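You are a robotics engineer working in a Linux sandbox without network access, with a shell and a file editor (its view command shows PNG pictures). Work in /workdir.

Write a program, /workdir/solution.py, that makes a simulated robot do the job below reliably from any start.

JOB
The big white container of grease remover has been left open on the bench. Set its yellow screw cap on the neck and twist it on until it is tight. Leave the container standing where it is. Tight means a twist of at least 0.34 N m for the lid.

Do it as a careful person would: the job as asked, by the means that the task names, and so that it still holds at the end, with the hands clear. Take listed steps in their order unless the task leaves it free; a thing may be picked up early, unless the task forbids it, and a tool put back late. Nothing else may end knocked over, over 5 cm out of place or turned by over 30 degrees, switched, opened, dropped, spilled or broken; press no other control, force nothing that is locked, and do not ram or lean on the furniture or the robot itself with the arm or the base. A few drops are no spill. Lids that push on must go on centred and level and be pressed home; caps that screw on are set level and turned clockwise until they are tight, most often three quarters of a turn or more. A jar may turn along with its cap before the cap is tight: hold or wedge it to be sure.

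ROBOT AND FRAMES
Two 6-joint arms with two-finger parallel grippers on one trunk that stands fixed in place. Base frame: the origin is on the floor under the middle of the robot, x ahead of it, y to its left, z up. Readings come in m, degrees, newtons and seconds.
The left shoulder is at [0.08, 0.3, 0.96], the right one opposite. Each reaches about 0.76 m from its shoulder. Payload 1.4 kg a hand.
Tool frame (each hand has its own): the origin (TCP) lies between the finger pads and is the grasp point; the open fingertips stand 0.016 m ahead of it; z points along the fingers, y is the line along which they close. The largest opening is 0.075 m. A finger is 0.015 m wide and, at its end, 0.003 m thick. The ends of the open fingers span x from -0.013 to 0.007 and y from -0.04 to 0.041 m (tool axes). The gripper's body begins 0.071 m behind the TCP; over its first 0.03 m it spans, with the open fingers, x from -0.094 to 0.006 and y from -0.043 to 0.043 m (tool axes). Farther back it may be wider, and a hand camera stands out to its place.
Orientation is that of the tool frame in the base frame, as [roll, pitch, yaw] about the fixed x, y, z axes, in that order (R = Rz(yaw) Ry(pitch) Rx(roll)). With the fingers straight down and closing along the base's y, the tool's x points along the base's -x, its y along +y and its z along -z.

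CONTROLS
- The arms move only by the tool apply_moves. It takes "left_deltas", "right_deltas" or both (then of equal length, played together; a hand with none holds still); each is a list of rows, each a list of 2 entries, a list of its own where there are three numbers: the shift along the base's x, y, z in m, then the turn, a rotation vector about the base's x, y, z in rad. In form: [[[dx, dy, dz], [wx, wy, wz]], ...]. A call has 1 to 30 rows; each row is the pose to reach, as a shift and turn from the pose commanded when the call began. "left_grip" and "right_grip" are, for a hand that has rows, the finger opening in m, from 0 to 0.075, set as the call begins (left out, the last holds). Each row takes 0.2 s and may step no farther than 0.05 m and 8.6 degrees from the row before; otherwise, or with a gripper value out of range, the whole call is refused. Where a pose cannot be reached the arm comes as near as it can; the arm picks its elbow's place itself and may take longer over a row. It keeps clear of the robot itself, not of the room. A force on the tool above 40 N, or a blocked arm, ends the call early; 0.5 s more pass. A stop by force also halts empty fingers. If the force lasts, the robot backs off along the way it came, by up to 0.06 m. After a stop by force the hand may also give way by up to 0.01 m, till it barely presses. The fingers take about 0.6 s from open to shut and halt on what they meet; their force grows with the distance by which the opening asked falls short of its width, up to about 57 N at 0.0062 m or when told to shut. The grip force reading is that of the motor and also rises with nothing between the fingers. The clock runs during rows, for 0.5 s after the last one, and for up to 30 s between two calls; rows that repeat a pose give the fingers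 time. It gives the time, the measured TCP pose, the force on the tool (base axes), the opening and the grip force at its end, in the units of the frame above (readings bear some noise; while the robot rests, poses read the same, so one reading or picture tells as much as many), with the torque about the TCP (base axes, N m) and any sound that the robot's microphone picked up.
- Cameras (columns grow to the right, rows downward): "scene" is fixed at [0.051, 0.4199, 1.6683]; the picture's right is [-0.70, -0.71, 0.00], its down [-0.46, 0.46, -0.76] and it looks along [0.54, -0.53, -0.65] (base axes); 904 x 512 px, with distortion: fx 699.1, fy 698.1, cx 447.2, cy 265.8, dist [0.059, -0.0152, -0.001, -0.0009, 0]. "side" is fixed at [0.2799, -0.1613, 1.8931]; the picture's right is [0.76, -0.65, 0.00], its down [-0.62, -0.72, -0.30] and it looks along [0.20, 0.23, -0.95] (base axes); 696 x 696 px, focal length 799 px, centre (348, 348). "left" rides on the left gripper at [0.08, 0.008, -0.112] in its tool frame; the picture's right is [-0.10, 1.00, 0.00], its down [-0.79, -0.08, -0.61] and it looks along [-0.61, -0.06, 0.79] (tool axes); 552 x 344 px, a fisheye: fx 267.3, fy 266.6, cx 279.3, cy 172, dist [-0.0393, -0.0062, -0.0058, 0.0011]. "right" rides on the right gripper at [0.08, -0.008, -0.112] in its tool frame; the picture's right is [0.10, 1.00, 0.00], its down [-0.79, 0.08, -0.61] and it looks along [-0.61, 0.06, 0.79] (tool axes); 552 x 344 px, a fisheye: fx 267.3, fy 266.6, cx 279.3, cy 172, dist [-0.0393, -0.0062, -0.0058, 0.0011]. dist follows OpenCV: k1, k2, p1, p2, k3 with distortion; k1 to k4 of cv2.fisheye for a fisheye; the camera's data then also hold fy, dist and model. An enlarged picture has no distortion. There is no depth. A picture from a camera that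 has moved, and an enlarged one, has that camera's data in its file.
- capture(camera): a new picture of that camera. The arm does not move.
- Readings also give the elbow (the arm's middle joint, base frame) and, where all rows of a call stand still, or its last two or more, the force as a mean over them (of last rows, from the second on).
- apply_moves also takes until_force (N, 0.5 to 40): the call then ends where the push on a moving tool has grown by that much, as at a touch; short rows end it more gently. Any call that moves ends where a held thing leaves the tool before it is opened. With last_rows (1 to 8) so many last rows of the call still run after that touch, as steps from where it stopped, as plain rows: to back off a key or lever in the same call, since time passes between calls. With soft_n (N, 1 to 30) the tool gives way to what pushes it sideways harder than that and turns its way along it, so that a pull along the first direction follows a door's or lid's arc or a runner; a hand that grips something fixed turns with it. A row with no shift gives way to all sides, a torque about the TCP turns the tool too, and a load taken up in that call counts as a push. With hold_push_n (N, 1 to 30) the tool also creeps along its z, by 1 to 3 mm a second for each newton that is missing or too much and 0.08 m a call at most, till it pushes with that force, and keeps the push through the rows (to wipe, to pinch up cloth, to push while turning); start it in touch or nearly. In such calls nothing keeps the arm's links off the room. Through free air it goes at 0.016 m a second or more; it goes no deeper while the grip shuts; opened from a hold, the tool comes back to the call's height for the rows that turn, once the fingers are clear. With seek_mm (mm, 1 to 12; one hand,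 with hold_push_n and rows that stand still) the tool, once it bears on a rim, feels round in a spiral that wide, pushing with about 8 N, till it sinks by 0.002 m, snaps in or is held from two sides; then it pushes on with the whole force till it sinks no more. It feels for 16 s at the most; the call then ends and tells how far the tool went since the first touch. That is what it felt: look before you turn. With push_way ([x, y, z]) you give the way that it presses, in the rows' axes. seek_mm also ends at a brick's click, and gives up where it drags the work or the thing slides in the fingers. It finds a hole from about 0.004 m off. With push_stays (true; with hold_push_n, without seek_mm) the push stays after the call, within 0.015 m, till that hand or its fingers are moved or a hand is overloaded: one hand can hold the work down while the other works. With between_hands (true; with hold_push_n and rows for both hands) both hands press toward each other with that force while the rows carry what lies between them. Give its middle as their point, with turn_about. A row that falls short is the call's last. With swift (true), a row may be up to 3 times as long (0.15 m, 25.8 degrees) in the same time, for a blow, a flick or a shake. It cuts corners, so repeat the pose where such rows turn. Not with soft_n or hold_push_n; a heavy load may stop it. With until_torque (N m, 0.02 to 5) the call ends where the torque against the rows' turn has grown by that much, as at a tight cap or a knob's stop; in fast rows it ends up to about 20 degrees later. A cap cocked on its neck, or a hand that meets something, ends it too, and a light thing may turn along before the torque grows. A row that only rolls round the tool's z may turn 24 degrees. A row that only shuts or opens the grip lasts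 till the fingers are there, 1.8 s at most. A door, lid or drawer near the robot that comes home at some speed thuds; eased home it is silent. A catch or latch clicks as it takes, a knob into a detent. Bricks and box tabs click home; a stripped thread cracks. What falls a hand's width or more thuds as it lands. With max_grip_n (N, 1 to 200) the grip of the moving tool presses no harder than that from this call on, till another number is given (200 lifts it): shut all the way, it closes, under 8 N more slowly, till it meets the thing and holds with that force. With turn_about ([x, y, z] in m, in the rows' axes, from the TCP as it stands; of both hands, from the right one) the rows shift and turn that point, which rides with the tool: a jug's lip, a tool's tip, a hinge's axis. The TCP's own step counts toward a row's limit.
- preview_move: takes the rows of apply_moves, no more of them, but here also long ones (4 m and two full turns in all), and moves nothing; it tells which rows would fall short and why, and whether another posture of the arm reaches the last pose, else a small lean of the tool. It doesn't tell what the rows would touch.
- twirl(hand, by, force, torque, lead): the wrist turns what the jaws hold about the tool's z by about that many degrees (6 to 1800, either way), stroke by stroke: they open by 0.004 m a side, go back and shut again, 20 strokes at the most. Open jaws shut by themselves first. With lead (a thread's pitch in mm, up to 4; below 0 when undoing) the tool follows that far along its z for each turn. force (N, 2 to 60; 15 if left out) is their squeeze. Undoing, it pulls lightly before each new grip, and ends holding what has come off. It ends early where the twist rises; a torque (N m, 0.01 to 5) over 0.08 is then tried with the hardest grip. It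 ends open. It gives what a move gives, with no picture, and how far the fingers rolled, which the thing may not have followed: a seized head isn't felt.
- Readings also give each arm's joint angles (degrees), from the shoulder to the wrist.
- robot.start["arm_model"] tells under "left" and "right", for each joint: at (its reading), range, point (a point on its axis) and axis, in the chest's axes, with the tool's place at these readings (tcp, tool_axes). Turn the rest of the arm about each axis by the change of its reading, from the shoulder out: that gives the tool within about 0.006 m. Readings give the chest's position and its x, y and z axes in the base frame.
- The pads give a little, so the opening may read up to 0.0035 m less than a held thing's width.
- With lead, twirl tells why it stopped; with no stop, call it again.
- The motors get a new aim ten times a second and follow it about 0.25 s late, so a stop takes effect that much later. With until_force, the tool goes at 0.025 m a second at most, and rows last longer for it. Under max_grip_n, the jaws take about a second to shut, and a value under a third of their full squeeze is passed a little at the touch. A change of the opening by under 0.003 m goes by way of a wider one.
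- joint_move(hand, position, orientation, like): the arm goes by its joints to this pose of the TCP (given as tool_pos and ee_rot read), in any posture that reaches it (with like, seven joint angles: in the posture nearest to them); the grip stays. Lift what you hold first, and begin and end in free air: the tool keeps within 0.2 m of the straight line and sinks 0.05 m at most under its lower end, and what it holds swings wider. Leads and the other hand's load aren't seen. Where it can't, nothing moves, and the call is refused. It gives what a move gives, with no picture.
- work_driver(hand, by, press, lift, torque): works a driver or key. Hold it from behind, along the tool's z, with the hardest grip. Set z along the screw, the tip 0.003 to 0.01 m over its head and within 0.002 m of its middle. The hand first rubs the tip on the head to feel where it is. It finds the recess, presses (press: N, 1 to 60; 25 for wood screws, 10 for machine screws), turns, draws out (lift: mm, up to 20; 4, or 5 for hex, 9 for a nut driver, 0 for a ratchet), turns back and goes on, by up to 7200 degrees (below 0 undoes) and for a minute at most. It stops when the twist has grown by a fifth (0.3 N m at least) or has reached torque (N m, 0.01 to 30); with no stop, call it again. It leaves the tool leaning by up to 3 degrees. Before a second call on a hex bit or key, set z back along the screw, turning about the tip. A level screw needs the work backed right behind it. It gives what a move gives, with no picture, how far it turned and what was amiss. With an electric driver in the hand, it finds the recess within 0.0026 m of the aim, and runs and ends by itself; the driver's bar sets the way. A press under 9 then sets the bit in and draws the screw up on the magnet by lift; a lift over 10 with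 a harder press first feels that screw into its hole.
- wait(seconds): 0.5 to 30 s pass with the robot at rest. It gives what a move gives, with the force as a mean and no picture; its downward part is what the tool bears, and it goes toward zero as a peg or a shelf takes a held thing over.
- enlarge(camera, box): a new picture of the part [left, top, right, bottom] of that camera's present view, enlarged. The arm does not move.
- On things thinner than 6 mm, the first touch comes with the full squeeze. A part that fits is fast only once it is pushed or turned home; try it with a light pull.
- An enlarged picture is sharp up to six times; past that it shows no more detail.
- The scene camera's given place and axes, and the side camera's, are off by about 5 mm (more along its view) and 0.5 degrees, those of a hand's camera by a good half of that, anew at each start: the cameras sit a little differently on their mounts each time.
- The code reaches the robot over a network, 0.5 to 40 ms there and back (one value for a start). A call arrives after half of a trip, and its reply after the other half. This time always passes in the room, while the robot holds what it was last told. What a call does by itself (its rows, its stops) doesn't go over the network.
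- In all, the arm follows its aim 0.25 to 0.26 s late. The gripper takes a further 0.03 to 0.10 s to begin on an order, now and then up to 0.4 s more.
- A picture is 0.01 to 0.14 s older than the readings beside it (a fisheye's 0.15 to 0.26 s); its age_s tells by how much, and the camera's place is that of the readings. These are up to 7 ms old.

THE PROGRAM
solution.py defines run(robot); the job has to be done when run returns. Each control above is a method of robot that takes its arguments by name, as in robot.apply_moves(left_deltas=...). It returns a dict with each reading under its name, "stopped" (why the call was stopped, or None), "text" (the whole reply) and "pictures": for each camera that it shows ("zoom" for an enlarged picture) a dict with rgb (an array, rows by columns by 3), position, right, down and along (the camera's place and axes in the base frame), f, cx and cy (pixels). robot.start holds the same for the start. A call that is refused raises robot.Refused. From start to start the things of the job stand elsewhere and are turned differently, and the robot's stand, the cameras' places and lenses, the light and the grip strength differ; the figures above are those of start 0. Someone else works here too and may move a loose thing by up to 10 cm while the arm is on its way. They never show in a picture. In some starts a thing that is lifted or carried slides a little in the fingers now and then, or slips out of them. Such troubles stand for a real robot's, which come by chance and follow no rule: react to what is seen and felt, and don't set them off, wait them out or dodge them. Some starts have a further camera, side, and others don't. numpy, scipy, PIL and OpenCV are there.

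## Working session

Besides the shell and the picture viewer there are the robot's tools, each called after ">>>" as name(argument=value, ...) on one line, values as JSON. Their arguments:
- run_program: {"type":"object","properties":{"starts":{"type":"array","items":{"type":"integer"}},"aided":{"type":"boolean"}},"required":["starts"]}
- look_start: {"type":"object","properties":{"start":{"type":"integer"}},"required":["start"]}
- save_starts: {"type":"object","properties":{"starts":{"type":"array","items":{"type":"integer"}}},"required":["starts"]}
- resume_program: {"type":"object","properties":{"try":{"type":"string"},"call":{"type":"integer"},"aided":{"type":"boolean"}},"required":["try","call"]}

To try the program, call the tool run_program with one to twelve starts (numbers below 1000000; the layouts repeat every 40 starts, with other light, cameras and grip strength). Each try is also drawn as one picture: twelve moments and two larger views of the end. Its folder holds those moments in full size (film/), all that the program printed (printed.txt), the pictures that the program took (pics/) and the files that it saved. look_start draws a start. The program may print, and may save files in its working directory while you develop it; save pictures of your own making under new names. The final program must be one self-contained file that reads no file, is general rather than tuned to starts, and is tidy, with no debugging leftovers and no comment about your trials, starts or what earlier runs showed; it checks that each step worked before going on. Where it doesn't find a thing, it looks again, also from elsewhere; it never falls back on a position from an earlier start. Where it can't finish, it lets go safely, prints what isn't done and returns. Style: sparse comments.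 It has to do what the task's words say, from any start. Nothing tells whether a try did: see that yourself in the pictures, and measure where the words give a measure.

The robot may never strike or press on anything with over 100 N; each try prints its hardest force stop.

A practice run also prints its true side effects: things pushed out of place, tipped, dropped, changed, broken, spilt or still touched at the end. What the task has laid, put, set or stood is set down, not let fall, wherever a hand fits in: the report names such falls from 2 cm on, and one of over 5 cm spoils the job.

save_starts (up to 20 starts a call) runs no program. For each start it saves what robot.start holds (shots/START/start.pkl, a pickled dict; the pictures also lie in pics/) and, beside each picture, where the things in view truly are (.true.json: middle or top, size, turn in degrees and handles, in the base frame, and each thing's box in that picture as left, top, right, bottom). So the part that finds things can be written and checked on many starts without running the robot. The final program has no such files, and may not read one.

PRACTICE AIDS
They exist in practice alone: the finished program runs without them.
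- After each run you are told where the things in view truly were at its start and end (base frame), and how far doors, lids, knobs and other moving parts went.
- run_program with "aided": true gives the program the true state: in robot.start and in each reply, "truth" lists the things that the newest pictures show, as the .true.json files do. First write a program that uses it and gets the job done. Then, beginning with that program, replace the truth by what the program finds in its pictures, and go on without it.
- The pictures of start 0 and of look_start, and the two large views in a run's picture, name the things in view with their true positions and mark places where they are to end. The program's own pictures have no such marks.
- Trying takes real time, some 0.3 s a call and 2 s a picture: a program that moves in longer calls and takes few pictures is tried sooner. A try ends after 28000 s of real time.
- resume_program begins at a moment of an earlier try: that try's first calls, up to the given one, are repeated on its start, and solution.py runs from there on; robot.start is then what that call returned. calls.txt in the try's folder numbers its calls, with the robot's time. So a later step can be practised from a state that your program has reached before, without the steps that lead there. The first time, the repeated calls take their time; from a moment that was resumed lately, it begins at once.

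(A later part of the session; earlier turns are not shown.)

```bash
cd /workdir; cat src/80_job.py; cat dev/hooks.py dev/build.py dev/x1.py dev/V.py dev/common.py dev/mont.py
```

```text
SEARCH_LOW, SEARCH_HIGH = np.array([0.42, -0.42]), np.array([0.92, 0.46])


class Job:
    def __init__(self, robot):
        self.body, self.room = Body(robot), Room()
        self.arms = [Arm(self.body, side) for side in ("left", "right")]
        self.edges, self.seen, self.eyes = {}, {}, []
        self.hold = None

    def other(self, arm):
        return self.arms[arm is self.arms[0]]

    def other_balls(self, arm):
        other = self.other(arm)
        return other.balls(other.posture())

    def travel(self, arm, posture):
        if np.abs(posture - arm.posture()).max() > np.radians(3):
            arm.swing(free_route(self.room, arm, posture, self.other_balls(arm)))

    def sight(self, camera, view):
        """The mouth, the handle's heading and the loose cap as one camera has them; None for what it does not see."""
        fits = cap_sightings(view, SEARCH_LOW, SEARCH_HIGH)
        cap = view.on_level(view.project(fits[0].centre), CAP_ON_BENCH) if fits else None
        for score, mouth, by_yaw in jug_sightings(view, SEARCH_LOW, SEARCH_HIGH)[:2]:
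            zoom = score > 0.22 and self.body.zoom(camera, mouth, 0.04)
            if zoom:
                centre, _, share = fit_neck(zoom, mouth, 0.006)
                log("jug", camera, round(score, 2), mouth, centre, round(share, 2), YAWS[by_yaw.argmax()], cap)  # DEV
                if share > 0.55:
                    return zoom.on_level(zoom.project(centre), MOUTH_Z), YAWS[by_yaw.argmax()], cap
        return None, None, cap

    def survey(self):
        """Find the bench's edge, the container and the cap."""
        room = self.room
        self.seen = {}
        for camera in self.body.fixed:
            view = self.body.look(camera)
            if camera not in self.edges:
                edge, length = bench_edge(view)
                if length > 0.25:
                    self.edges[camera] = edge
                    room.edge = next(iter(self.edges.values()))
            self.seen[camera] = self.sight(camera, view)
        room.mouth, room.yaw, room.cap = (next((found for found in column if found is not None), None)
                                          for column in zip(*self.seen.values()))
        log("survey", room.edge, room.mouth, room.yaw, room.cap)  # DEV
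        if room.mouth is None or room.cap is None or not self.edges:
            raise Trouble("not found")

    def check_undisturbed(self):
        unchecked = {0: "container", 2: "cap"}
        for camera, before in self.seen.items():
            now = self.sight(camera, self.body.look(camera))
            for k in [k for k in unchecked if before[k] is not None and now[k] is not None]:
                name = unchecked.pop(k)
                if norm(now[k] - before[k]) > 0.008:
                    raise Setback(f"the {name} has been moved")
            if not unchecked:
                return

    def own_view_of_cap(self, arm, guess, axis=UP, reach=0.012, tilt_sd=4.0):
        """The cap as the arm's own camera has it, which is true to the fingers."""
        fit = CapFit([arm.look()], guess, axis, reach, tilt_sd)
        zoom = self.body.zoom(arm.side, fit.centre, 0.04) if fit.share > 0.2 else None
        if zoom:
            fit = CapFit([zoom], fit.centre, axis, 0.01, tilt_sd)
        log_own(self, arm, fit)  # DEV
        return fit

    def pick(self, arm, yaw, pitch):
        cap = self.room.cap
        self.travel(arm, arm.solve(*viewing_pose(cap, yaw, pitch, FAR))[0])
        self.check_undisturbed()
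        for distance, reach in ((FAR, 0.05), (NEAR, 0.015)):
            if distance < FAR:
                arm.glide(viewing_pose(cap, yaw, pitch, distance))
            fit = self.own_view_of_cap(arm, cap, reach=reach)
            if not fit.ok or norm(fit.centre - cap) > 1.3 * reach:
                raise Setback("the cap is not where it was seen")
            cap = arm.calibrate(fit.centre, fit.axis, self.room.cap)
        arm.glide(grip_pose(cap, yaw, pitch, 0.008, 0.014), grip_pose(cap, yaw, pitch), step=0.012, settle=1)
        arm.shut()
        if not arm.holds_cap():
            raise Setback("the fingers missed the cap")
        place, axes = arm.pose()
        self.hold = (cap - place) @ axes, UP @ axes
        arm.glide((place + 0.02 * UP, axes), (place + (0.11 if pitch < 20 else 0.03) * UP, axes))
        self.check_hold(arm)

    def held_cap(self, arm):
        place, axes = arm.pose()
        return place + axes @ self.hold[0], axes @ self.hold[1]

    def note_hold(self, arm, fit):
        place, axes = arm.pose()
        self.hold = (fit.centre - place) @ axes, fit.axis @ axes

    def check_hold(self, arm):
        if not arm.holds_cap():
            raise Setback("the cap slipped from the fingers")
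        fit = self.own_view_of_cap(arm, *self.held_cap(arm))
        if fit.ok:
            self.note_hold(arm, fit)

    def holding_pose(self, yaw, centre, axis=UP):
        """The tool's pose that puts the held cap at this centre, along this axis."""
        axes = tool_axes(yaw, np.degrees(np.arctan2(-self.hold[1][2], -self.hold[1][0])))
        axes = turn_between(axes @ self.hold[1], axis) @ axes
        return centre - axes @ self.hold[0], axes

    def stage(self, arm, pitch, yaw, spot, spot_yaw):
        """Move the cap to the bench's edge, where it can be gripped from the side."""
        self.pick(arm, yaw, pitch)
        arm.follow(level_route(self.room, arm, arm.pose(), self.holding_pose(spot_yaw, spot + 0.03 * UP), self.other_balls(arm)))
        self.check_hold(arm)
        arm.glide(*[self.holding_pose(spot_yaw, spot + up * UP) for up in (0.02, 0.004, -0.002)], step=0.012)
        arm.open()
        arm.glide(viewing_pose(spot, spot_yaw, pitch, NEAR), viewing_pose(spot, spot_yaw, pitch, FAR))
        self.travel(arm, arm.rest)

    def anchor(self, camera, guess, reach=0.012):
        """Set a camera right by where it sees the neck; tells how far that moved it, None if it sees none."""
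        zoom = self.body.zoom(camera, guess, 0.04)
        if not zoom:
            return None
        centre, axis, share = fit_neck(zoom, guess, reach, camera not in self.body.fixed)
        log("neck", camera, centre, axis, round(share, 2))  # DEV
        if share < 0.55:
            return None
        self.body.anchor(camera, centre, axis, self.room.mouth)
        return norm(zoom.project(centre) - zoom.project(self.room.mouth)) * zoom.pixel_size(centre)

    def post_watch(self, arm, yaw, busy):
        """Put the free hand where its camera sees the neck, and set all cameras right by the neck."""
        room, body = self.room, self.body
        lenses = [body.latest[camera].pos for camera in body.fixed]
        self.eyes = [camera for camera, (mouth, _, _) in self.seen.items() if mouth is not None and self.anchor(camera, mouth) is not None]
        for posture in watching_postures(room, arm, yaw, busy, lenses)[:60:15]:
            self.travel(arm, posture)
            guess = fit_neck(arm.look(), room.mouth, 0.07)[0]
            if self.anchor(arm.side, guess) is not None and self.anchor(arm.side, room.mouth) is not None:
                self.eyes.append(arm.side)
                return
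        raise Setback("the free hand's camera does not see the neck")

    def sight_held_cap(self, arm, reach=0.012):
        """The held cap relative to the neck, as all eyes together have it."""
        self.body.settle()
        guess, axis = self.held_cap(arm)
        views = [view for view in (self.body.zoom(eye, guess, 0.035 + reach) for eye in self.eyes) if view]
        fit = CapFit(views, guess, axis, reach, 4.0)
        log_held(self, arm, fit, views, guess, axis)  # DEV
        if not fit.ok or fit.error[:3].max() > 0.001:
            raise Setback("the cap in the hand is not clearly seen")
        self.note_hold(arm, fit)
        return fit

    def pose_at_neck(self, yaw, up, out=(0, 0), lean=(0, 0)):
        """The tool's pose with the cap this far (mm) over the thread, shifted (mm) and leant (degrees) ahead and left."""
        ways = heading(yaw + np.array([0, 90]))
        centre = self.room.mouth + (CAP_ON_THREAD + 0.001 * up) * UP + 0.001 * np.dot(out, ways)
        return self.holding_pose(yaw, centre, unit(UP + np.radians(lean) @ ways))

    def align(self, arm, yaw):
        """Bring the cap level and just over the neck."""
        for up in (16, 8, 8, 8, 8):
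            arm.glide(self.pose_at_neck(yaw, up))
            fit = self.sight_held_cap(arm)
            if up == 8 and norm((fit.centre - self.room.mouth)[:2]) < 0.0013:
                return

    def seat(self, arm, yaw):
        """Set the cap on the neck and rock it round under a light push till it slides down."""
        self.sight_held_cap(arm, 0.03)
        for attempt in range(5):
            self.align(arm, yaw)
            hold = self.hold
            arm.glide(self.pose_at_neck(yaw, 2), self.pose_at_neck(yaw, -5))
            for push in (6, 12, 16):
                ring = heading(np.linspace(0, 360 * (-1)**attempt, 13))[:, :2]
                arm.glide(*[self.pose_at_neck(yaw, -push, -way * [3, 5 if push == 6 else 2], 4 * way) for way in ring])
                arm.glide(self.pose_at_neck(yaw, -12), self.pose_at_neck(yaw, -16 if push == 6 else -20))
                fit = self.sight_held_cap(arm, 0.02)
                self.hold = hold
                height = fit.centre[2] - MOUTH_Z
                if height < CAP_SEATED + 0.003:
                    return
                if height > CAP_ON_THREAD - 0.002:
                    break
            arm.glide(self.pose_at_neck(yaw, 0), self.pose_at_neck(yaw, 16))
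            self.check_hold(arm)
        raise Setback("the cap does not go over the neck")

    def sight_seated_cap(self, arm, guess, axis):
        fit = self.own_view_of_cap(arm, guess, axis, tilt_sd=3.0)
        if not fit.ok:
            raise Setback("the cap is not seen on the neck")
        return np.array([fit.centre, fit.axis])

    def tighten(self, arm, yaw, pitch):
        """Turn the cap stroke by stroke. The hand's camera finds the cap's axis at both ends of each."""
        arm.follow(arm.posture()[None])
        arm.open()
        head = tail = self.sight_seated_cap(arm, *self.held_cap(arm))
        first, last = widest_stroke(arm, head[0], min(pitch, 5), 0.004)
        log("stroke", first, yaw, last)  # DEV

        def pose(at, press=0.0):
            centre, axis = tail + (head - tail) * (at - last) / (first - last)
            place, axes = grip_pose(np.zeros(3), at, pitch)
            lean = turn_between(UP, unit(axis))
            return centre + lean @ place - press * UP, lean @ axes

        def arc(start, end):
            return [pose(at) for at in np.linspace(start, end, int(abs(end - start) / 6) + 2)]

        def twist():
            return arm.reading("moment")[2]

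        arm.glide(pose(yaw))
        idle = []
        for at in np.linspace(yaw, last, 5)[1:]:
            arm.glide(pose(at))
            idle.append(twist())
        log("idle", idle)  # DEV
        at = last
        for stroke in range(14):
            tail = self.sight_seated_cap(arm, *tail)
            arm.glide(*arc(at, first), turn=7)
            head = self.sight_seated_cap(arm, *head)
            arm.glide(pose(first))
            arm.shut()
            at, past = first, 0
            while at > last:
                at = max(at - (3 if past else 6), last)
                arm.glide(pose(at, 0.012 if past > 7 else 0), turn=7)
                past += twist() - np.mean(idle) > 0.25
                if past > 12:
                    break
            arm.follow(arm.posture()[None])
            arm.open()
            if past > 6:
                break

    def set_cap_on(self):
        room = self.room
        for _ in range(3):
            self.survey()
            plans = [capping_plan(room, arm) for arm in self.arms]
            direct = [best_grips(room, arm, room.cap[None], [pitch]) for arm, (_, pitch) in zip(self.arms, plans)]
            ready = [merit[0] > best_grips(room, arm, edge_spots(room), [pitch])[0].max() - 0.018
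                     for arm, (_, pitch), (merit, _, _) in zip(self.arms, plans, direct)]
            k = np.argmax([worth + 8 * done for (worth, _), done in zip(plans, ready)])
            arm, pitch, (merit, yaws, _) = self.arms[k], plans[k][1], direct[k]
            log("plan", arm.side, pitch, merit, yaws)  # DEV
            if ready[k]:
                break
            self.stage(*staging_plan(room, self.arms, arm, pitch))
        else:
            raise Setback("the cap is not where it can be gripped")
        yaw = arm.facing(room.mouth)
        standoff = standoff_pose(room.mouth, yaw, pitch)
        route = level_route(room, arm, grip_pose(room.cap, yaws[0], pitch, up=0.11), standoff, self.other_balls(arm) + 9)
        stroke = arm.solve(*grip_pose(room.mouth, yaw + np.array([-30, 0, 30]), pitch))[0]
        busy = arm.balls(np.vstack([route[::3], stroke, arm.solve(*viewing_pose(room.cap, yaws[0], pitch, FAR))[0]]))
        self.post_watch(self.other(arm), yaw, busy)
        kept = dict(self.body.corrections), dict(self.body.latest)
        self.pick(arm, yaws[0], pitch)
        self.body.corrections, self.body.latest = kept
        arm.swing(level_route(room, arm, arm.pose(), standoff, self.other_balls(arm)))
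        self.check_hold(arm)
        log("moved", self.anchor(self.other(arm).side, room.mouth))  # DEV
        self.seat(arm, yaw)
        self.body.still = False; self.body.settle()  # DEV
        checkpoint(self, "seated", k=self.arms.index(arm), yaw=yaw, pitch=pitch)  # DEV
        self.tighten(arm, yaw, pitch)
        return arm, pitch


def run(robot):
    robot = Counting(robot)  # DEV
    job = Job(robot)
    try:
        job.set_cap_on()
    except (Setback, Trouble) as error:
        print("Not done:", error)


np.set_printoptions(precision=4, suppress=True, linewidth=220)
TRUTH = {}
CALLS = [0]


def log(*a):
    print("  >", *a, flush=True)


def _take(reply):
    for t in reply.get("truth", []) or []:
        TRUTH[t["name"].split()[0]] = t


def _true():
    L, J = TRUTH.get("lid"), TRUTH.get("grease")
    if not L or not J:
        return ""
    d = np.array(L["centre"]) - np.r_[J["centre"][:2], MOUTH_Z]
    where = f"rel{np.round(d * 1e3).astype(int).tolist()}" if norm(d) < 0.1 else f"{L['centre']}"
    return f"lid {where} y{L['yaw']} t{L['tilt']} jug{J['centre'][:2]} y{J['yaw']} t{J['tilt']}".replace(", ", " ")


def _ypr(R):
    return np.degrees([np.arctan2(-R[0, 1], R[1, 1]), np.arctan2(-R[2, 2], -R[2, 0]), np.arcsin(R[2, 1])]).round(1)


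def _dev(self, arguments=None):
    o = self.readings
    _take(self.robot.start) if not TRUTH else None
    _take(o)
    if arguments is None:
        return
    h = "left" if "left_deltas" in arguments else "right"
    R = Rotation.from_euler("xyz", o[h + "_ee_rot"], degrees=True).as_matrix()
    print(f"t{o['time_s']:.0f} {h[0]} n{len(arguments[h + '_deltas'])} {np.array(o[h + '_tool_pos'])} {_ypr(R)} F{np.round(o[h + '_contact_force']).astype(int)} Mz{o[h + '_moment'][2]:.2f} w{o[h + '_grip_width'] * 1e3:.1f} {_true()}",
          o.get("stopped") or "", o.get("heard") or "", flush=True)


Body.dev = _dev


def log_own(job, arm, fit):
    p, R = arm.pose()
    yaw = _ypr(R)[0]
    F = np.column_stack([heading(yaw), heading(yaw + 90), UP])
    log("own", arm.side, fit.ok, round(fit.share, 2), fit.centre, "d", ((fit.centre - p) @ F * 1e3).round(1), "tilt", np.degrees(fit.axis @ F)[:2].round(1),
        "" if fit.ok else getattr(fit, "spills", ""))


def log_held(job, arm, fit, views, guess, axis):
    log("held", fit.ok, np.round(getattr(fit, "shares", 0), 2), ((fit.centre - job.room.mouth) * 1e3).round(1), "tilt", np.degrees(fit.axis)[:2].round(1),
        round(angle_between(fit.axis, UP), 1), "err", (fit.error[:3].max() * 1e3).round(1), "surprise", ((fit.centre - guess) * 1e3).round(1), round(angle_between(axis, fit.axis), 1), _true())
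    tiles = []
    for view in views:
        u, v = view.project(fit.centre)
        h = 0.05 / view.pixel_size(fit.centre)
        k = 300 / (2 * h)
        im = cv2.warpAffine(view.rgb, np.array([[k, 0, -k * (u - h)], [0, k, -k * (v - h)]]), (300, 300), flags=cv2.INTER_AREA)
        hull = view.project(fit.centre + CAP_PROFILE[:, None, :1] * circle(fit.axis, 64) + CAP_PROFILE[:, None, 1:] * fit.axis).reshape(-1, 2)
        for pts, col in ((cv2.convexHull(hull.astype(np.float32))[:, 0], (255, 0, 0)), (view.project(job.room.mouth + NECK_RADIUS * circle(UP, 40)), (0, 0, 255))):
            for q in (pts - [u - h, v - h]) * k:
                cv2.circle(im, (int(round(q[0])), int(round(q[1]))), 1, col, -1)
        tiles.append(im)
    CALLS[0] += 1
    if tiles:
        cv2.imwrite(f"held_{CALLS[0]:02d}.png", np.hstack(tiles)[:, :, ::-1])


import pickle


class Counting:
    def __init__(self, robot, count=0):
        self._robot, self.count = robot, count

    def __getattr__(self, name):
        thing = getattr(self._robot, name)
        if name in ("apply_moves", "wait", "capture", "enlarge"):
            def call(**k):
                self.count += 1
                return thing(**k)
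            return call
        return thing


def _freeze(o):
    return {k: v for k, v in vars(o).items() if k not in ("robot", "body", "room", "arms", "readings", "latest")}


def checkpoint(job, name, **extra):
    latest = {c: {**vars(v), "edge_maps": {}, "patches": None} for c, v in job.body.latest.items()}
    state = [_freeze(job), _freeze(job.body), _freeze(job.room), [_freeze(a) for a in job.arms], latest, extra, job.body.robot.count, dict(TRUTH)]
    pickle.dump(state, open(f"{name}.pkl", "wb"))
    log("checkpoint", name, "call", job.body.robot.count)


def restore(robot, path):
    def make(cls, d):
        o = cls.__new__(cls)
        vars(o).update(d)
        return o
    j, b, r, arms, latest, extra, count, truth = pickle.load(open(path, "rb"))
    TRUTH.update(truth)
    job = make(Job, j)
    job.body, job.room, job.arms = make(Body, b), make(Room, r), [make(Arm, a) for a in arms]
    job.body.robot, job.body.readings = Counting(robot, count), robot.start
    job.body.latest = {c: make(View, v) for c, v in latest.items()}
    for a in job.arms:
        a.body = job.body
    return job, extra
import glob, sys, re
parts = [open(f).read().rstrip('\n') for f in sorted(glob.glob('/workdir/src/*.py'))]
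text = '\n\n\n'.join(parts) + '\n'
if 'final' in sys.argv:
    text = ''.join(l for l in text.splitlines(True) if not l.rstrip().endswith('# DEV'))
else:
    text += open('/workdir/dev/hooks.py').read()
    for extra in sys.argv[1:]:
        text += '\n\n' + open(extra).read()
compile(text, 'solution.py', 'exec')
open('/workdir/solution.py', 'w').write(text)
print(len(text.splitlines()), 'lines')
def run(robot):
    job, e = restore(robot, "/workdir/runs/018_start14/hover.pkl")
    arm, yaw = job.arms[e["k"]], e["yaw"]
    def quiet(self, arguments=None): _take(self.readings)
    Body.dev = quiet
    f, l = heading(yaw), heading(yaw + 90)
    def jug(): return np.r_[TRUTH["grease"]["centre"][:2], MOUTH_Z]
    def st():
        d = (np.array(TRUTH["lid"]["centre"]) - jug()) * 1e3
        return f"({d@f:.0f},{d@l:.0f},{d[2]:.0f} t{TRUTH['lid']['tilt']} j{TRUTH['grease']['tilt']})"
    def pose(x, y, z, tx=0, ty=0):
        return job.holding_pose(yaw, job.room.mouth + 0.001 * (x * f + y * l + z * UP) + CAP_ON_THREAD * UP, unit(UP + np.radians(tx) * f + np.radians(ty) * l))
    def recentre():
        arm.glide(pose(0, -5, 12), pose(0, 0, 8))
        p, R = arm.pose()
        true = np.array(TRUTH["lid"]["centre"]) - jug() + job.room.mouth
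        job.hold = (true - p) @ R, job.hold[1]
    recentre(); recentre()
    for name in ("zig", "pitch+", "pitch-", "wobble"):
        for ex, ey in ((0, 0), (2, 0), (0, 2), (0, -2), (-2, 1)):
            P = lambda x, y, z, tx=0, ty=0: pose(x + ex, y + ey, z, tx, ty)
            s = ""
            if name == "zig":
                arm.glide(P(0, -5, 12), P(0, 0, 6)); s += st()
                arm.glide(P(0, 0, -5)); s += st()
                for ys in ((0, 1, 2, 3, 4, 5), (3, 1, -1, -3, -5, -6, -7, -8)):
                    arm.glide(*[P(3 * (-1) ** k, y, -6) for k, y in enumerate(ys)], step=0.0035); s += st()
                arm.glide(P(0, 0, -12), P(0, 0, -16)); s += st()
            if name.startswith("pitch"):
                g = 1 if name[-1] == "+" else -1
                arm.glide(P(3.5 * g, -5, 12, 5 * g), P(3.5 * g, 0, 6, 5 * g)); s += st()
                arm.glide(P(3.5 * g, 0, -4, 5 * g)); s += st()
                arm.glide(*[P((2 - 1.5 * k) * g, 0, -4 - 0.5 * k, 5 * g) for k in range(5)]); s += st()
                arm.glide(P(-4 * g, 0, -8, 2.5 * g), P(-3 * g, 0, -10, 0), P(0, 0, -16)); s += st()
            if name == "wobble":
                arm.glide(P(0, -5, 12), P(0, 0, 6)); s += st()
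                arm.glide(P(0, 0, -5)); s += st()
                for _ in range(2):
                    arm.glide(*[P(-3 * np.cos(a), -5 * np.sin(a), -6, 4 * np.cos(a), 4 * np.sin(a)) for a in np.linspace(0, 2 * np.pi, 13)[1:]]); s += st()
                arm.glide(P(0, 0, -12), P(0, 0, -16)); s += st()
            print(name, ex, ey, s, TRUTH["grease"]["centre"][:2], TRUTH["lid"]["yaw"], job.body.readings.get("heard") or "", flush=True)
            arm.glide(pose(0, 0, -8), pose(0, 0, 0), pose(0, 0, 14))
            job.room.mouth = job.room.mouth * [0, 0, 1] + jug() * [1, 1, 0]
            recentre(); recentre()
import glob, pickle, json, time, sys
for _f in sorted(glob.glob('/workdir/src/*.py')): exec(compile(open(_f).read(),_f,'exec'))
from common import load, loadpic
np.set_printoptions(precision=4,suppress=True,linewidth=200)
def crop(view,P,r,draws,S=400):
    u,v=view.project(P); h=r/view.pixel_size(P); k=S/(2*h)
    im=cv2.warpAffine(view.rgb,np.array([[k,0,-k*(u-h)],[0,k,-k*(v-h)]]),(S,S),flags=cv2.INTER_CUBIC)
    for pts,col in draws:
        for p in (pts-[u-h,v-h])*k: cv2.circle(im,(int(round(p[0])),int(round(p[1]))),1,col,-1)
    return im
def cap_pts(view,c,a):
    h=view.project(c+CAP_PROFILE[:,None,:1]*circle(a,64)+CAP_PROFILE[:,None,1:]*a).reshape(-1,2)
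    return cv2.convexHull(h.astype(np.float32))[:,0]
def save(ims,cols,f='/workdir/dev/v.png'):
    ims=list(ims)+[np.zeros_like(ims[0])]*(-len(ims)%cols)
    cv2.imwrite(f,np.vstack([np.hstack(ims[k:k+cols]) for k in range(0,len(ims),cols)])[:,:,::-1])
import pickle, json, glob, numpy as np, cv2
def load(i):
    s=pickle.load(open(f'/workdir/shots/{i}/start.pkl','rb')); T={}
    for f in glob.glob(f'/workdir/shots/{i}/pics/*.true.json'):
        for t in json.load(open(f))['things']: T[t['name']]=t
    return s,T
def loadpic(f):
    c={k:(np.array(v) if isinstance(v,list) else v) for k,v in json.load(open(f[:-4]+'.json')).items()}
    c['rgb']=cv2.imread(f)[:,:,::-1].copy(); return c
def project(c,P):
    d=np.asarray(P,float)-c['position']; x,y,z=d@c['right'],d@c['down'],d@c['along']
    k=c.get('dist')
    if c.get('model')=='fisheye':
        r=np.hypot(x,y)+1e-12; t=np.arctan2(r,z); s=t*(1+k[0]*t**2+k[1]*t**4+k[2]*t**6+k[3]*t**8)/r; x,y=x*s,y*s
    else:
        x,y=x/z,y/z
        if k is not None:
            r=x*x+y*y; s=1+k[0]*r+k[1]*r*r+k[4]*r**3
            x,y=x*s+2*k[2]*x*y+k[3]*(r+2*x*x),y*s+k[2]*(r+2*y*y)+2*k[3]*x*y
    return np.stack([c['cx']+c['f']*x,c['cy']+c.get('fy',c['f'])*y],-1)
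def ortho(c,z,x0,x1,y0,y1,res):
    X,Y=np.meshgrid(np.arange(x1,x0,-res),np.arange(y1,y0,-res),indexing='ij')
    uv=project(c,np.stack([X,Y,np.full_like(X,z)],-1)).astype(np.float32)
    return cv2.remap(c['rgb'],uv[...,0],uv[...,1],cv2.INTER_LINEAR)
import sys, cv2, numpy as np, os
# usage: mont.py out cols width files...
out,cols,w=sys.argv[1],int(sys.argv[2]),int(sys.argv[3]); ims=[]
for f in sys.argv[4:]:
    im=cv2.imread(f); h=int(im.shape[0]*w/im.shape[1]); im=cv2.resize(im,(w,h),interpolation=cv2.INTER_AREA)
    cv2.putText(im,os.path.basename(f)[:-4],(5,16),0,.5,(0,0,255),1); ims.append(im)
rows=[]
for k in range(0,len(ims),cols):
    r=ims[k:k+cols]; H=max(i.shape[0] for i in r)
    r=[np.pad(i,((0,H-i.shape[0]),(0,0),(0,0))) for i in r]+[np.zeros((H,w,3),np.uint8)]*(cols-len(r))
    rows.append(np.hstack(r))
cv2.imwrite(out,np.vstack(rows))
```

```bash
cd /workdir; ls runs/020_start5 runs/020_start5/film; cat runs/020_start5/printed.txt | cut -c1-260 | head -150
```

```text
runs/020_start5:
calls.txt
film
film.png
held_01.png
held_02.png
held_03.png
held_04.png
held_05.png
held_06.png
held_07.png
held_08.png
held_09.png
pics
printed.txt
seated.pkl
solution.py

runs/020_start5/film:
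00_0s.png
01_9s.png
02_25s.png
03_34s.png
04_57s.png
05_69s.png
06_87s.png
07_98s.png
08_116s.png
09_130s.png
10_154s.png
11_165s.png
  > jug side 0.56 [0.7525 0.105  1.071 ] [0.7545 0.1043 1.0668] 0.96 78 [0.6291 0.0353 0.811 ]
  > jug scene 0.54 [0.7525 0.1125 1.071 ] [0.7601 0.1076 1.0624] 0.91 78 [0.6325 0.0437 0.811 ]
  > survey 0.5300000000000002 [0.7531 0.1026 1.071 ] 78 [0.6291 0.0353 0.811 ]
  > plan left 2 [-inf] [-72.9447]
t9 r n15 [0.5519 0.0143 0.9173] [14.6 40.2 -0. ] F[-5 -4  0] Mz0.05 w74.9 lid [0.63 0.033 0.811] y-90.0 t0 jug[0.754 0.102] y78.0 t0  
  > jug side 0.57 [0.7525 0.105  1.071 ] [0.7545 0.1043 1.0666] 0.95 78 [0.629 0.035 0.811]
  > own right True 0.99 [0.6404 0.0359 0.8061] d [  91.9   -3.  -111.3] tilt [ 1.  -0.9] 
  > calibrate right [-11.2  -0.5   4.9] [ 1.4 -1.7  1.7  0.5  2.1  0.7] [0.8 0.3 0.  1.8 0.5]
t13 r n6 [0.6267 0.0267 0.8519] [15.  40.   0.6] F[-13  -8  -1] Mz-0.06 w74.9 lid [0.63 0.033 0.811] y-90.0 t0 jug[0.754 0.102] y78.0 t0  
  > own right True 0.99 [0.6325 0.0394 0.8156] d [ 16.5   2.9 -43.5] tilt [ 1.3 -0. ] 
  > calibrate right [-3.4 -4.1 -4.6] [ 1.9 -2.2  3.8 -0.8  4.6  2.6] [0.9 0.5 0.1 1.9 0.8]
t16 r n5 [0.6377 0.0303 0.8147] [17.8 40.4  0.9] F[-5 -3  1] Mz-0.07 w74.9 lid [0.63 0.033 0.811] y-90.0 t0 jug[0.754 0.102] y78.0 t0  
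t17 r n1 [0.639  0.0309 0.8132] [17.7 40.3  0.9] F[-7 -4  1] Mz-0.05 w74.9 lid [0.63 0.033 0.811] y-90.0 t0 jug[0.754 0.102] y78.0 t0  
t18 r n1 [0.64   0.0321 0.8141] [17.7 40.1  1.1] F[-5 -3  1] Mz-0.05 w46.1 lid [0.63 0.034 0.811] y-90.0 t0 jug[0.754 0.102] y78.0 t0  
t19 r n3 [0.6403 0.0322 0.8455] [17.8 39.7  1.2] F[ 2  2 -4] Mz-0.03 w46.1 lid [0.63 0.034 0.841] y-90.0 t1 jug[0.754 0.102] y78.0 t0  
  > own right True 0.92 [0.6317 0.04   0.8426] d [ 4.4  1.7 -4.1] tilt [1.2 0.4] 
t22 r n4 [0.5962 0.0544 0.8418] [37.8 37.8  0.8] F[ 3  2 -2] Mz-0.10 w45.8 lid [0.589 0.053 0.838] y-70.0 t2 jug[0.754 0.102] y78.0 t0  
  > own right True 0.95 [0.5843 0.0607 0.837 ] d [ 4.1  2.  -4.2] tilt [0.5 0.2] 
t25 r n4 [0.5973 0.0538 0.8146] [37.6 37.1  1. ] F[-4 -2  2] Mz-0.01 w45.8 lid [0.589 0.054 0.812] y-70.0 t3 jug[0.754 0.102] y78.0 t0  
t26 r n1 [0.5971 0.0541 0.8146] [37.6 37.1  0.9] F[-2 -1  2] Mz-0.01 w74.9 lid [0.588 0.053 0.811] y-70.0 t0 jug[0.754 0.102] y78.0 t0  
t28 r n8 [0.534  0.0156 0.9199] [37.7 38.7  0.8] F[9 4 0] Mz0.00 w74.9 lid [0.588 0.053 0.811] y-70.0 t0 jug[0.754 0.102] y78.0 t0  
t31 r n15 [ 0.4086 -0.3012  0.8838] [ 1.1 89.3  3.8] F[5 0 0] Mz-0.02 w74.9 lid [0.588 0.053 0.811] y-70.0 t0 jug[0.754 0.102] y78.0 t0  
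  > jug side 0.56 [0.7525 0.105  1.071 ] [0.7545 0.1043 1.0667] 0.98 78 [0.587  0.0553 0.811 ]
  > jug scene 0.55 [0.7525 0.1125 1.071 ] [0.7601 0.1076 1.0624] 0.91 78 [0.5905 0.0633 0.811 ]
  > survey 0.5300000000000002 [0.7531 0.1026 1.071 ] 78 [0.587  0.0553 0.811 ]
  > plan left 2 [0.0914] [-0.9082]
  > neck side [0.7545 0.1043 1.0667] [0.     0.0002 1.    ] 0.96
  > neck scene [0.7604 0.1074 1.0621] [ 0.0002 -0.0006  1.    ] 0.92
t43 r n30 [ 0.7203 -0.1437  1.1458] [ 66.7  11.  -70.7] F[2 0 2] Mz0.03 w74.9 lid [0.588 0.053 0.811] y-70.0 t0 jug[0.754 0.102] y78.0 t0  
t46 r n11 [ 0.6746 -0.0929  1.2637] [ -90.5 -164.1  -58.6] F[-13  -1  -3] Mz-0.03 w74.9 lid [0.588 0.053 0.811] y-70.0 t0 jug[0.754 0.102] y78.0 t0  
  > neck right [0.7513 0.1245 1.062 ] [ 0.0944 -0.0316  0.995 ] 0.94
  > neck right [0.7531 0.103  1.0708] [ 0.0001 -0.0008  1.    ] 0.94
t52 l n19 [0.4819 0.0573 0.8917] [-1.1 26.2  0.3] F[ 4 -2  0] Mz-0.09 w74.9 lid [0.588 0.053 0.811] y-70.0 t0 jug[0.754 0.102] y78.0 t0  
  > jug side 0.53 [0.7525 0.105  1.071 ] [0.7545 0.1043 1.0667] 0.97 78 [0.587  0.0552 0.811 ]
  > own left True 0.99 [0.586  0.038  0.8322] d [104.6 -17.2 -59.5] tilt [-3.2  2.2] 
  > calibrate left [  1.   17.3 -21.2] [-1.7  1.6 -0.7  2.2 -0.8 -0.6] [-0.6  0.   0.1 -0.8  0.1]
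t56 l n5 [0.561  0.0399 0.8757] [-1.5 22.8 -2.4] F[-5  3  2] Mz0.05 w74.9 lid [0.588 0.053 0.811] y-70.0 t0 jug[0.754 0.102] y78.0 t0  
  > own left True 0.96 [0.588  0.0624 0.8091] d [ 23.4   6.9 -48.5] tilt [-0.7 -0.1] 
  > calibrate left [-0.9 -7.1  1.9] [-1.4  1.5 -1.4  3.3 -1.9 -0.9] [-0.1  0.1 -0.  -0.4  0.1]
t59 l n7 [0.5785 0.0469 0.8327] [-0.6 -1.1 -2.9] F[-4  2  5] Mz0.03 w74.9 lid [0.588 0.053 0.811] y-70.0 t0 jug[0.754 0.102] y78.0 t0  
t60 l n1 [0.5787 0.0467 0.8311] [-0.4 -1.  -2.9] F[0 0 0] Mz-0.07 w74.9 lid [0.588 0.053 0.811] y-70.0 t0 jug[0.754 0.102] y78.0 t0  
t61 l n1 [0.5803 0.0474 0.8319] [-0.2 -1.2 -3. ] F[-3  0  3] Mz0.02 w45.8 lid [0.588 0.05 0.811] y-71.0 t0 jug[0.754 0.102] y78.0 t0  
t63 l n7 [0.5794 0.0507 0.9421] [ 0.1 -1.1 -2.8] F[ 1 -2  0] Mz0.07 w45.8 lid [0.586 0.053 0.92] y-71.0 t0 jug[0.754 0.102] y78.0 t0  
  > own left True 0.83 [0.5848 0.0562 0.9244] d [-2.6 -0.8 -1. ] tilt [-1.1 -1.5] 
t68 l n13 [0.6676 0.1169 1.1391] [-15.2  -0.8  -0.9] F[ 5 -2  1] Mz0.05 w45.8 lid rel[-80 17 42] y-86.0 t1 jug[0.754 0.102] y78.0 t0  
  > own left True 0.85 [0.6709 0.1273 1.1203] d [-3.1 -0.  -1.1] tilt [ 0.1 -1.8] 
  > neck right [0.7533 0.1022 1.0711] [0.0004 0.0012 1.    ] 0.96
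  > moved 0.00032779950834637843
  > held True [0.52 0.29] [-80.   16.4  43.6] tilt [-1. -1.] 1.4 err 0.4 surprise [ 2.1 -8.2 -5.7] 1.0 lid rel[-80 17 42] y-86.0 t1 jug[0.754 0.102] y78.0 t0
t71 l n5 [0.7496 0.0989 1.1513] [-15.7  -2.4  -2.1] F[-15   3  -5] Mz0.06 w45.8 lid rel[-1 -1 24] y-86.0 t3 jug[0.754 0.102] y78.0 t0  
  > held True [0.4  0.56] [-1.  1. 34.] tilt [3.  0.4] 3.0 err 0.3 surprise [ -1.    0.3 -10.7] 3.8 lid rel[-2 -1 41] y-87.0 t2 jug[0.754 0.102] y78.0 t0
t74 l n1 [0.7512 0.097  1.1251] [-15.4  -1.8  -1.2] F[13 -4  1] Mz0.01 w45.8 lid rel[2 0 47] y-86.0 t2 jug[0.754 0.102] y78.0 t0  
  > held True [0.54 0.61] [ 3.  -0.1 33.1] tilt [0.3 0.7] 0.8 err 0.3 surprise [1.1 1.  8.1] 0.8 lid rel[3 0 33] y-86.0 t1 jug[0.754 0.102] y78.0 t0
t76 l n1 [0.7482 0.0971 1.1309] [-15.4  -3.1  -0.7] F[ 8 -3  2] Mz-0.01 w45.8 lid rel[1 0 32] y-86.0 t1 jug[0.754 0.102] y78.0 t0  
  > held True [0.53 0.62] [ 0.9  0.5 31.6] tilt [0.  0.3] 0.3 err 0.3 surprise [0.4 0.4 0.9] 0.1 lid rel[1 0 32] y-86.0 t1 jug[0.754 0.102] y78.0 t0
t78 l n2 [0.748  0.0959 1.1224] [-15.5  -4.1  -0.7] F[10 -2  4] Mz-0.01 w45.8 lid rel[1 -1 24] y-86.0 t2 jug[0.754 0.102] y78.0 t0  
t81 l n14 [0.746  0.0966 1.1207] [-15.4  -0.2  -0.1] F[-12   3  -4] Mz0.03 w45.8 lid rel[-3 -1 24] y-86.0 t2 jug[0.754 0.102] y78.0 t0  
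t82 l n2 [0.7467 0.0974 1.1221] [-15.3  -5.2  -0.6] F[ 2 -1  1] Mz0.02 w45.8 lid rel[0 -2 24] y-86.0 t3 jug[0.754 0.102] y78.0 t0  
  > held True [0.55 0.62] [ 0.1 -1.6 24. ] tilt [-2.4  0.8] 2.5 err 0.3 surprise [ 0.2 -1.5  0.9] 0.4 lid rel[0 -2 24] y-86.0 t3 jug[0.754 0.102] y78.0 t0
t85 l n2 [0.7463 0.0955 1.1425] [-15.7  -3.9  -0.5] F[-15   4  -5] Mz0.00 w45.8 lid rel[-1 -3 45] y-87.0 t2 jug[0.754 0.102] y78.0 t0  
  > own left True 0.84 [0.7495 0.1083 1.1211] d [-2.8 -0.3 -0.9] tilt [-2.6 -2.1] 
t87 l n1 [0.7513 0.0906 1.1277] [-15.2  -1.3  -2.5] F[-16   6  -4] Mz-0.01 w45.8 lid rel[2 -6 29] y-86.0 t2 jug[0.754 0.102] y78.0 t0  
  > held True [0.49 0.6 ] [ 2.  -5.4 32.1] tilt [1.1 1.5] 1.9 err 0.3 surprise [ 1.6 -5.8 -6.7] 2.2 lid rel[2 -6 32] y-86.0 t2 jug[0.754 0.102] y78.0 t0
t89 l n1 [0.7486 0.0949 1.1279] [-15.7  -1.9  -0.7] F[12 -4  3] Mz0.04 w45.8 lid rel[-1 -5 35] y-87.0 t1 jug[0.754 0.102] y78.0 t0  
  > held True [0.51 0.62] [-0.3 -5.  25.4] tilt [ 1.3 -0.2] 1.3 err 0.3 surprise [-0.1 -4.2 -1.3] 0.8 lid rel[-1 -5 26] y-87.0 t1 jug[0.754 0.102] y78.0 t0
t91 l n1 [0.7481 0.1007 1.1312] [-15.6  -2.8  -0.8] F[12 -4  3] Mz0.09 w45.8 lid rel[0 0 32] y-87.0 t1 jug[0.754 0.102] y78.0 t0  
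  > held True [0.53 0.62] [ 0.1  0.6 31.3] tilt [0.1 0.3] 0.3 err 0.3 surprise [0.6 0.1 0.2] 0.2 lid rel[0 0 32] y-87.0 t1 jug[0.754 0.102] y78.0 t0
t94 l n2 [0.7471 0.0992 1.1157] [-15.6  -2.7  -0.8] F[10 -3  2] Mz0.02 w45.8 lid rel[0 0 17] y-87.0 t1 jug[0.754 0.102] y78.0 t0  
t97 l n13 [0.7466 0.1007 1.121 ] [-15.5   0.2  -0.7] F[-8  1 -2] Mz0.05 w45.8 lid rel[-3 1 24] y-86.0 t2 jug[0.754 0.102] y78.0 t0  
t98 l n2 [0.7478 0.099  1.1067] [-15.5  -2.7  -0.3] F[12 -3  2] Mz0.04 w45.8 lid rel[0 0 7] y-87.0 t0 jug[0.754 0.102] y78.0 t0  
  > held True [0.5  0.61] [0.6 0.3 7.3] tilt [ 0.1 -0.3] 0.3 err 0.3 surprise [0.8 1.3 0.3] 0.0 lid rel[0 0 7] y-87.0 t0 jug[0.754 0.102] y78.0 t0
  > checkpoint seated call 116
t101 l n1 [0.7478 0.099  1.1065] [-15.5  -2.7  -0.4] F[12 -3  2] Mz0.01 w45.8 lid rel[0 0 7] y-87.0 t0 jug[0.754 0.102] y78.0 t0  
t102 l n1 [0.7479 0.0993 1.1071] [-15.5  -2.9  -0.4] F[ 8 -3  2] Mz0.01 w74.9 lid rel[0 0 7] y-87.0 t0 jug[0.754 0.102] y78.0 t0  
  > own left True 0.51 [0.7513 0.1111 1.086 ] d [-2.  -0.5 -1.3] tilt [-0.5 -2.1] 
  > stroke 9.713774197723312 -15.901561224314221 -40.28622580227669
t104 l n1 [0.7444 0.1002 1.1079] [-15.1  -2.1   0.7] F[ 8 -2  1] Mz-0.02 w74.9 lid rel[0 0 7] y-87.0 t0 jug[0.754 0.102] y78.0 t0  
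t105 l n2 [0.7432 0.0982 1.1085] [-21.5  -2.    1.5] F[-3  0 -1] Mz0.02 w74.9 lid rel[0 0 7] y-87.0 t0 jug[0.754 0.102] y78.0 t0  
t106 l n2 [0.7437 0.0994 1.1097] [-27.5  -1.9   2.2] F[-7  1 -1] Mz0.08 w74.9 lid rel[0 0 7] y-87.0 t0 jug[0.754 0.102] y78.0 t0  
t107 l n2 [0.7461 0.0992 1.1097] [-33.4  -1.4   2.7] F[-12   2  -2] Mz0.03 w74.9 lid rel[0 0 7] y-87.0 t0 jug[0.754 0.102] y78.0 t0  
t108 l n2 [0.7467 0.0991 1.1032] [-39.6  -1.    3.2] F[-17   2  -4] Mz0.05 w74.9 lid rel[0 0 7] y-87.0 t0 jug[0.754 0.102] y78.0 t0  
  > idle [np.float64(0.02), np.float64(0.08), np.float64(0.03), np.float64(0.05)]
  > own left True 0.48 [0.7513 0.1116 1.0858] d [ 2.   0.7 -0.3] tilt [ 1.9 -3.6] 
t112 l n10 [0.7421 0.0983 1.1082] [10.1 -2.7 -1.7] F[-16   6  -4] Mz-0.02 w74.9 lid rel[0 0 7] y-87.0 t0 jug[0.754 0.102] y78.0 t0  
  > own left True 0.64 [0.7551 0.1088 1.084 ] d [ 5.5 -1.7 -7.3] tilt [-1.5 -1.7] 
t115 l n1 [0.746  0.0974 1.1059] [10.2 -3.  -1.5] F[-16   7  -3] Mz0.01 w74.9 lid rel[0 0 7] y-87.0 t0 jug[0.754 0.102] y78.0 t0  
t116 l n1 [0.7465 0.0966 1.1061] [10.7 -2.9 -1.1] F[2 0 3] Mz-0.05 w46.4 lid rel[0 0 7] y-87.0 t0 jug[0.754 0.102] y78.0 t0  
t117 l n1 [0.7458 0.0999 1.0908] [ 5.7 -0.7  0.7] F[13 -6  2] Mz0.11 w46.4 lid rel[1 0 8] y-92.0 t0 jug[0.755 0.102] y78.0 t0  
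t118 l n2 [0.7441 0.1009 1.1079] [-0.7 -2.3  0.2] F[10 -5  2] Mz0.13 w46.4 lid rel[0 0 7] y-98.0 t0 jug[0.755 0.102] y78.0 t0  
t119 l n2 [0.7439 0.1007 1.1082] [-6.8 -2.3  0.7] F[ 7 -2  1] Mz0.04 w46.4 lid rel[1 0 7] y-104.0 t0 jug[0.755 0.102] y78.0 t0  
t120 l n1 [0.7457 0.0989 1.1074] [-13.   -2.1   1.3] F[ 4 -2  2] Mz0.05 w46.4 lid rel[2 -1 8] y-111.0 t1 jug[0.756 0.102] y78.0 t1  
t120 l n1 [0.7461 0.1008 1.1067] [-18.9  -1.8   1.9] F[-16   4  -3] Mz0.11 w46.4 lid rel[2 -1 8] y-117.0 t1 jug[0.756 0.102] y78.0 t1  
t121 l n1 [0.7456 0.1004 1.1064] [-25.2  -0.8   2.5] F[-18   4  -4] Mz0.12 w46.4 lid rel[1 -1 8] y-123.0 t1 jug[0.756 0.102] y78.0 t1  
t122 l n1 [0.7458 0.0995 1.1062] [-31.6  -0.    3.1] F[-16   5  -3] Mz0.07 w46.4 lid rel[1 -1 7] y-129.0 t1 jug[0.756 0.102] y78.0 t1  
t123 l n1 [0.7455 0.1001 1.1173] [-37.6  -0.8   4.4] F[-16   3  -4] Mz0.07 w46.4 lid rel[0 0 7] y-135.0 t0 jug[0.755 0.102] y78.0 t0  
t124 l n1 [0.7471 0.1007 1.1062] [-39.2   0.6   3.9] F[-13   2  -3] Mz-0.02 w46.4 lid rel[-1 0 7] y-137.0 t0 jug[0.755 0.102] y78.0 t0  
t124 l n1 [0.7478 0.1007 1.107 ] [-39.2   0.5   3.8] F[-11   2  -3] Mz0.11 w46.4 lid rel[0 0 7] y-137.0 t0 jug[0.755 0.102] y78.0 t0  
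t125 l n1 [0.7495 0.1001 1.0995] [-39.2   0.9   3.7] F[ 7 -2  1] Mz-0.02 w74.9 lid rel[0 0 7] y-137.0 t0 jug[0.755 0.102] y78.0 t0  
  > own left True 0.51 [0.7528 0.1098 1.0863] d [ 3.2 -1.8  5.6] tilt [ 1.9 -3.5] 
t129 l n10 [0.7453 0.0962 1.1063] [10.1 -2.9 -1.7] F[-15   7  -4] Mz-0.03 w74.9 lid rel[0 0 7] y-137.0 t0 jug[0.755 0.102] y78.0 t0  
  > own left True 0.57 [0.7561 0.1088 1.0837] d [ 3.8  0.3 -2.3] tilt [-1.5 -1.1] 
t131 l n1 [0.7477 0.0971 1.1073] [10.4 -2.9 -1.9] F[-14   6  -3] Mz-0.01 w74.9 lid rel[0 0 7] y-137.0 t0 jug[0.755 0.102] y78.0 t0  
t133 l n1 [0.749  0.098  1.0964] [10.8 -2.2 -1.6] F[ 0 -1  1] Mz0.03 w46.1 lid rel[0 0 7] y-137.0 t0 jug[0.755 0.102] y78.0 t0  
t134 l n1 [0.7486 0.1005 1.0887] [ 5.6 -0.7 -0.3] F[14 -7  2] Mz0.11 w46.1 lid rel[1 0 7] y-142.0 t0 jug[0.755 0.102] y78.0 t0  
t135 l n2 [0.7473 0.1002 1.0981] [-0.5 -1.5 -0.2] F[ 8 -3  1] Mz0.05 w46.1 lid rel[1 0 7] y-148.0 t0 jug[0.755 0.102] y78.0 t0  
t136 l n2 [0.7473 0.0999 1.0985] [-6.6 -1.3  0.4] F[ 9 -4  1] Mz0.12 w46.1 lid rel[1 0 7] y-155.0 t1 jug[0.756 0.102] y78.0 t1  
t137 l n2 [0.7476 0.0993 1.0986] [-12.7  -1.    1.1] F[ 6 -3  0] Mz0.10 w46.1 lid rel[1 -1 7] y-161.0 t1 jug[0.756 0.102] y78.0 t1  
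t138 l n2 [0.7483 0.0994 1.0971] [-19.   -0.1   1.8] F[-18   5  -5] Mz0.10 w46.1 lid rel[2 -1 7] y-167.0 t1 jug[0.756 0.102] y78.0 t1  
t138 l n1 [0.7479 0.0985 1.0969] [-25.3   0.2   2.6] F[-14   3  -5] Mz0.10 w46.1 lid rel[2 -1 7] y-173.0 t1 jug[0.756 0.102] y78.0 t1  
t139 l n1 [0.7488 0.0987 1.0967] [-31.5   0.8   3.1] F[-15   3  -5] Mz0.13 w46.1 lid rel[2 -1 7] y-180.0 t1 jug[0.756 0.102] y78.0 t1  
t140 l n1 [0.7497 0.0981 1.1069] [-37.6   0.1   4.4] F[1 0 0] Mz0.09 w46.1 lid rel[0 0 7] y174.0 t1 jug[0.756 0.102] y78.0 t0  
t141 l n1 [0.7497 0.0998 1.1179] [-38.9  -0.9   5.5] F[-15   2  -4] Mz0.03 w46.1 lid rel[0 0 6] y173.0 t0 jug[0.755 0.102] y78.0 t0  
t142 l n1 [0.7528 0.1001 1.0993] [-38.9   1.    4.3] F[ 4 -2  0] Mz0.06 w46.1 lid rel[0 0 6] y172.0 t0 jug[0.755 0.102] y78.0 t0  
t143 l n1 [0.7519 0.1003 1.1073] [-38.9   0.2   5. ] F[-5  1 -2] Mz0.07 w74.9 lid rel[0 0 6] y172.0 t0 jug[0.755 0.102] y78.0 t0  
  > own left True 0.57 [0.7566 0.1106 1.0868] d [ 3.8 -0.5 -1.6] tilt [ 2.6 -3.9] 
t146 l n10 [0.7473 0.0963 1.0948] [10.  -1.9 -1.3] F[-14   7  -5] Mz-0.08 w74.9 lid rel[0 0 6] y172.0 t0 jug[0.755 0.102] y78.0 t0  
  > own left True 0.52 [0.7565 0.1089 1.0831] d [ 2.8  0.5 -7.9] tilt [-2. -1.] 
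t149 l n1 [0.7496 0.095  1.089 ] [10.  -1.9 -1.1] F[13 -5  3] Mz-0.05 w74.9 lid rel[0 0 6] y172.0 t0 jug[0.755 0.102] y78.0 t0  
t150 l n1 [0.7495 0.0973 1.0882] [10.6 -2.1 -2.9] F[-6  3  0] Mz-0.15 w46.1 lid rel[1 0 6] y171.0 t0 jug[0.754 0.102] y78.0 t0  
t151 l n1 [0.7501 0.0996 1.0826] [ 6.  -1.  -2.1] F[17 -7 -1] Mz0.33 w46.1 lid rel[0 0 6] y167.0 t0 jug[0.757 0.104] y74.0 t0  
t152 l n2 [0.7508 0.1023 1.0904] [ 3.4 -1.8 -2.2] F[ 1 -1  0] Mz0.36 w46.1 lid rel[0 0 6] y164.0 t0 jug[0.757 0.104] y73.0 t0  
t153 l n1 [0.7501 0.1014 1.0912] [ 0.1 -1.8 -1.9] F[12 -5  0] Mz0.33 w46.1 lid rel[0 0 6] y161.0 t0 jug[0.757 0.105] y70.0 t0  
t154 l n1 [0.7514 0.1036 1.0916] [-2.6 -1.4 -1.5] F[16 -7  0] Mz0.44 w46.1 lid rel[0 0 6] y158.0 t0 jug[0.758 0.106] y68.0 t0  
t154 l n1 [0.7519 0.1031 1.0917] [-5.6 -1.4 -1.3] F[12 -5  0] Mz0.40 w46.1 lid rel[0 0 6] y155.0 t0 jug[0.759 0.106] y66.0 t0  
t155 l n1 [0.7519 0.1027 1.0913] [-8.7 -1.  -0.8] F[ 0 -1 -2] Mz0.33 w46.1 lid rel[0 0 6] y152.0 t0 jug[0.76 0.107] y63.0 t0  
t156 l n1 [0.7525 0.1027 1.092 ] [-11.4  -1.1  -0.6] F[ 4 -2 -2] Mz0.33 w46.1 lid rel[0 0 6] y150.0 t0 jug[0.761 0.107] y61.0 t0  
t157 l n1 [0.7522 0.1028 1.0917] [-14.7  -0.4  -0.2] F[-2 -1 -2] Mz0.29 w46.1 lid rel[0 0 6] y146.0 t0 jug[0.76 0.107] y59.0 t0  
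t158 l n1 [0.7516 0.1039 1.0915] [-17.4   0.3   0.1] F[-11   2  -6] Mz0.34 w46.1 lid rel[0 0 6] y144.0 t0 jug[0.759 0.107] y56.0 t0  
t158 l n1 [0.7522 0.101  1.0901] [-21.   -0.7   0.7] F[10 -2  5] Mz0.16 w46.1 lid rel[0 0 6] y140.0 t0 jug[0.76 0.107] y55.0 t0  
t159 l n1 [0.7525 0.1021 1.0895] [-23.5  -0.5   0.9] F[-10   2   0] Mz0.33 w46.1 lid rel[0 0 6] y137.0 t0 jug[0.761 0.107] y53.0 t0  
t160 l n1 [0.7539 0.1026 1.0892] [-26.5  -0.2   1.2] F[-15   3   0] Mz0.43 w46.1 lid rel[0 0 6] y134.0 t0 jug[0.762 0.107] y50.0 t0  
t160 l n1 [0.7557 0.1027 1.0902] [-29.2   0.2   1.6] F[ 4 -1 -1] Mz0.33 w46.1 lid rel[0 0 6] y132.0 t0 jug[0.763 0.108] y48.0 t0  
t161 l n1 [0.7564 0.1028 1.0895] [-32.1   0.5   1.8] F[-16   2   0] Mz0.32 w46.1 lid rel[0 0 6] y129.0 t0 jug[0.763 0.107] y46.0 t0  
t162 l n1 [0.7571 0.1027 1.0997] [-35.1  -0.4   2.7] F[-14   1  -1] Mz0.16 w46.1 lid rel[0 1 6] y126.0 t0 jug[0.762 0.106] y45.0 t0  
t163 l n1 [0.7577 0.101  1.1136] [-36.8  -1.9   3.9] F[-12   1   0] Mz0.18 w46.1 lid rel[-2 0 7] y124.0 t1 jug[0.76 0.105] y43.0 t1  
t164 l n1 [0.7619 0.1017 1.0934] [-36.6  -0.7   2.4] F[12 -3  0] Mz0.12 w45.8 lid rel[0 0 6] y123.0 t0 jug[0.761 0.106] y44.0 t0  
t165 l n1 [0.7598 0.1015 1.1039] [-37.   -1.4   3.4] F[13 -2  2] Mz0.05 w74.9 lid rel[0 0 6] y123.0 t0 jug[0.761 0.106] y44.0 t0  
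```

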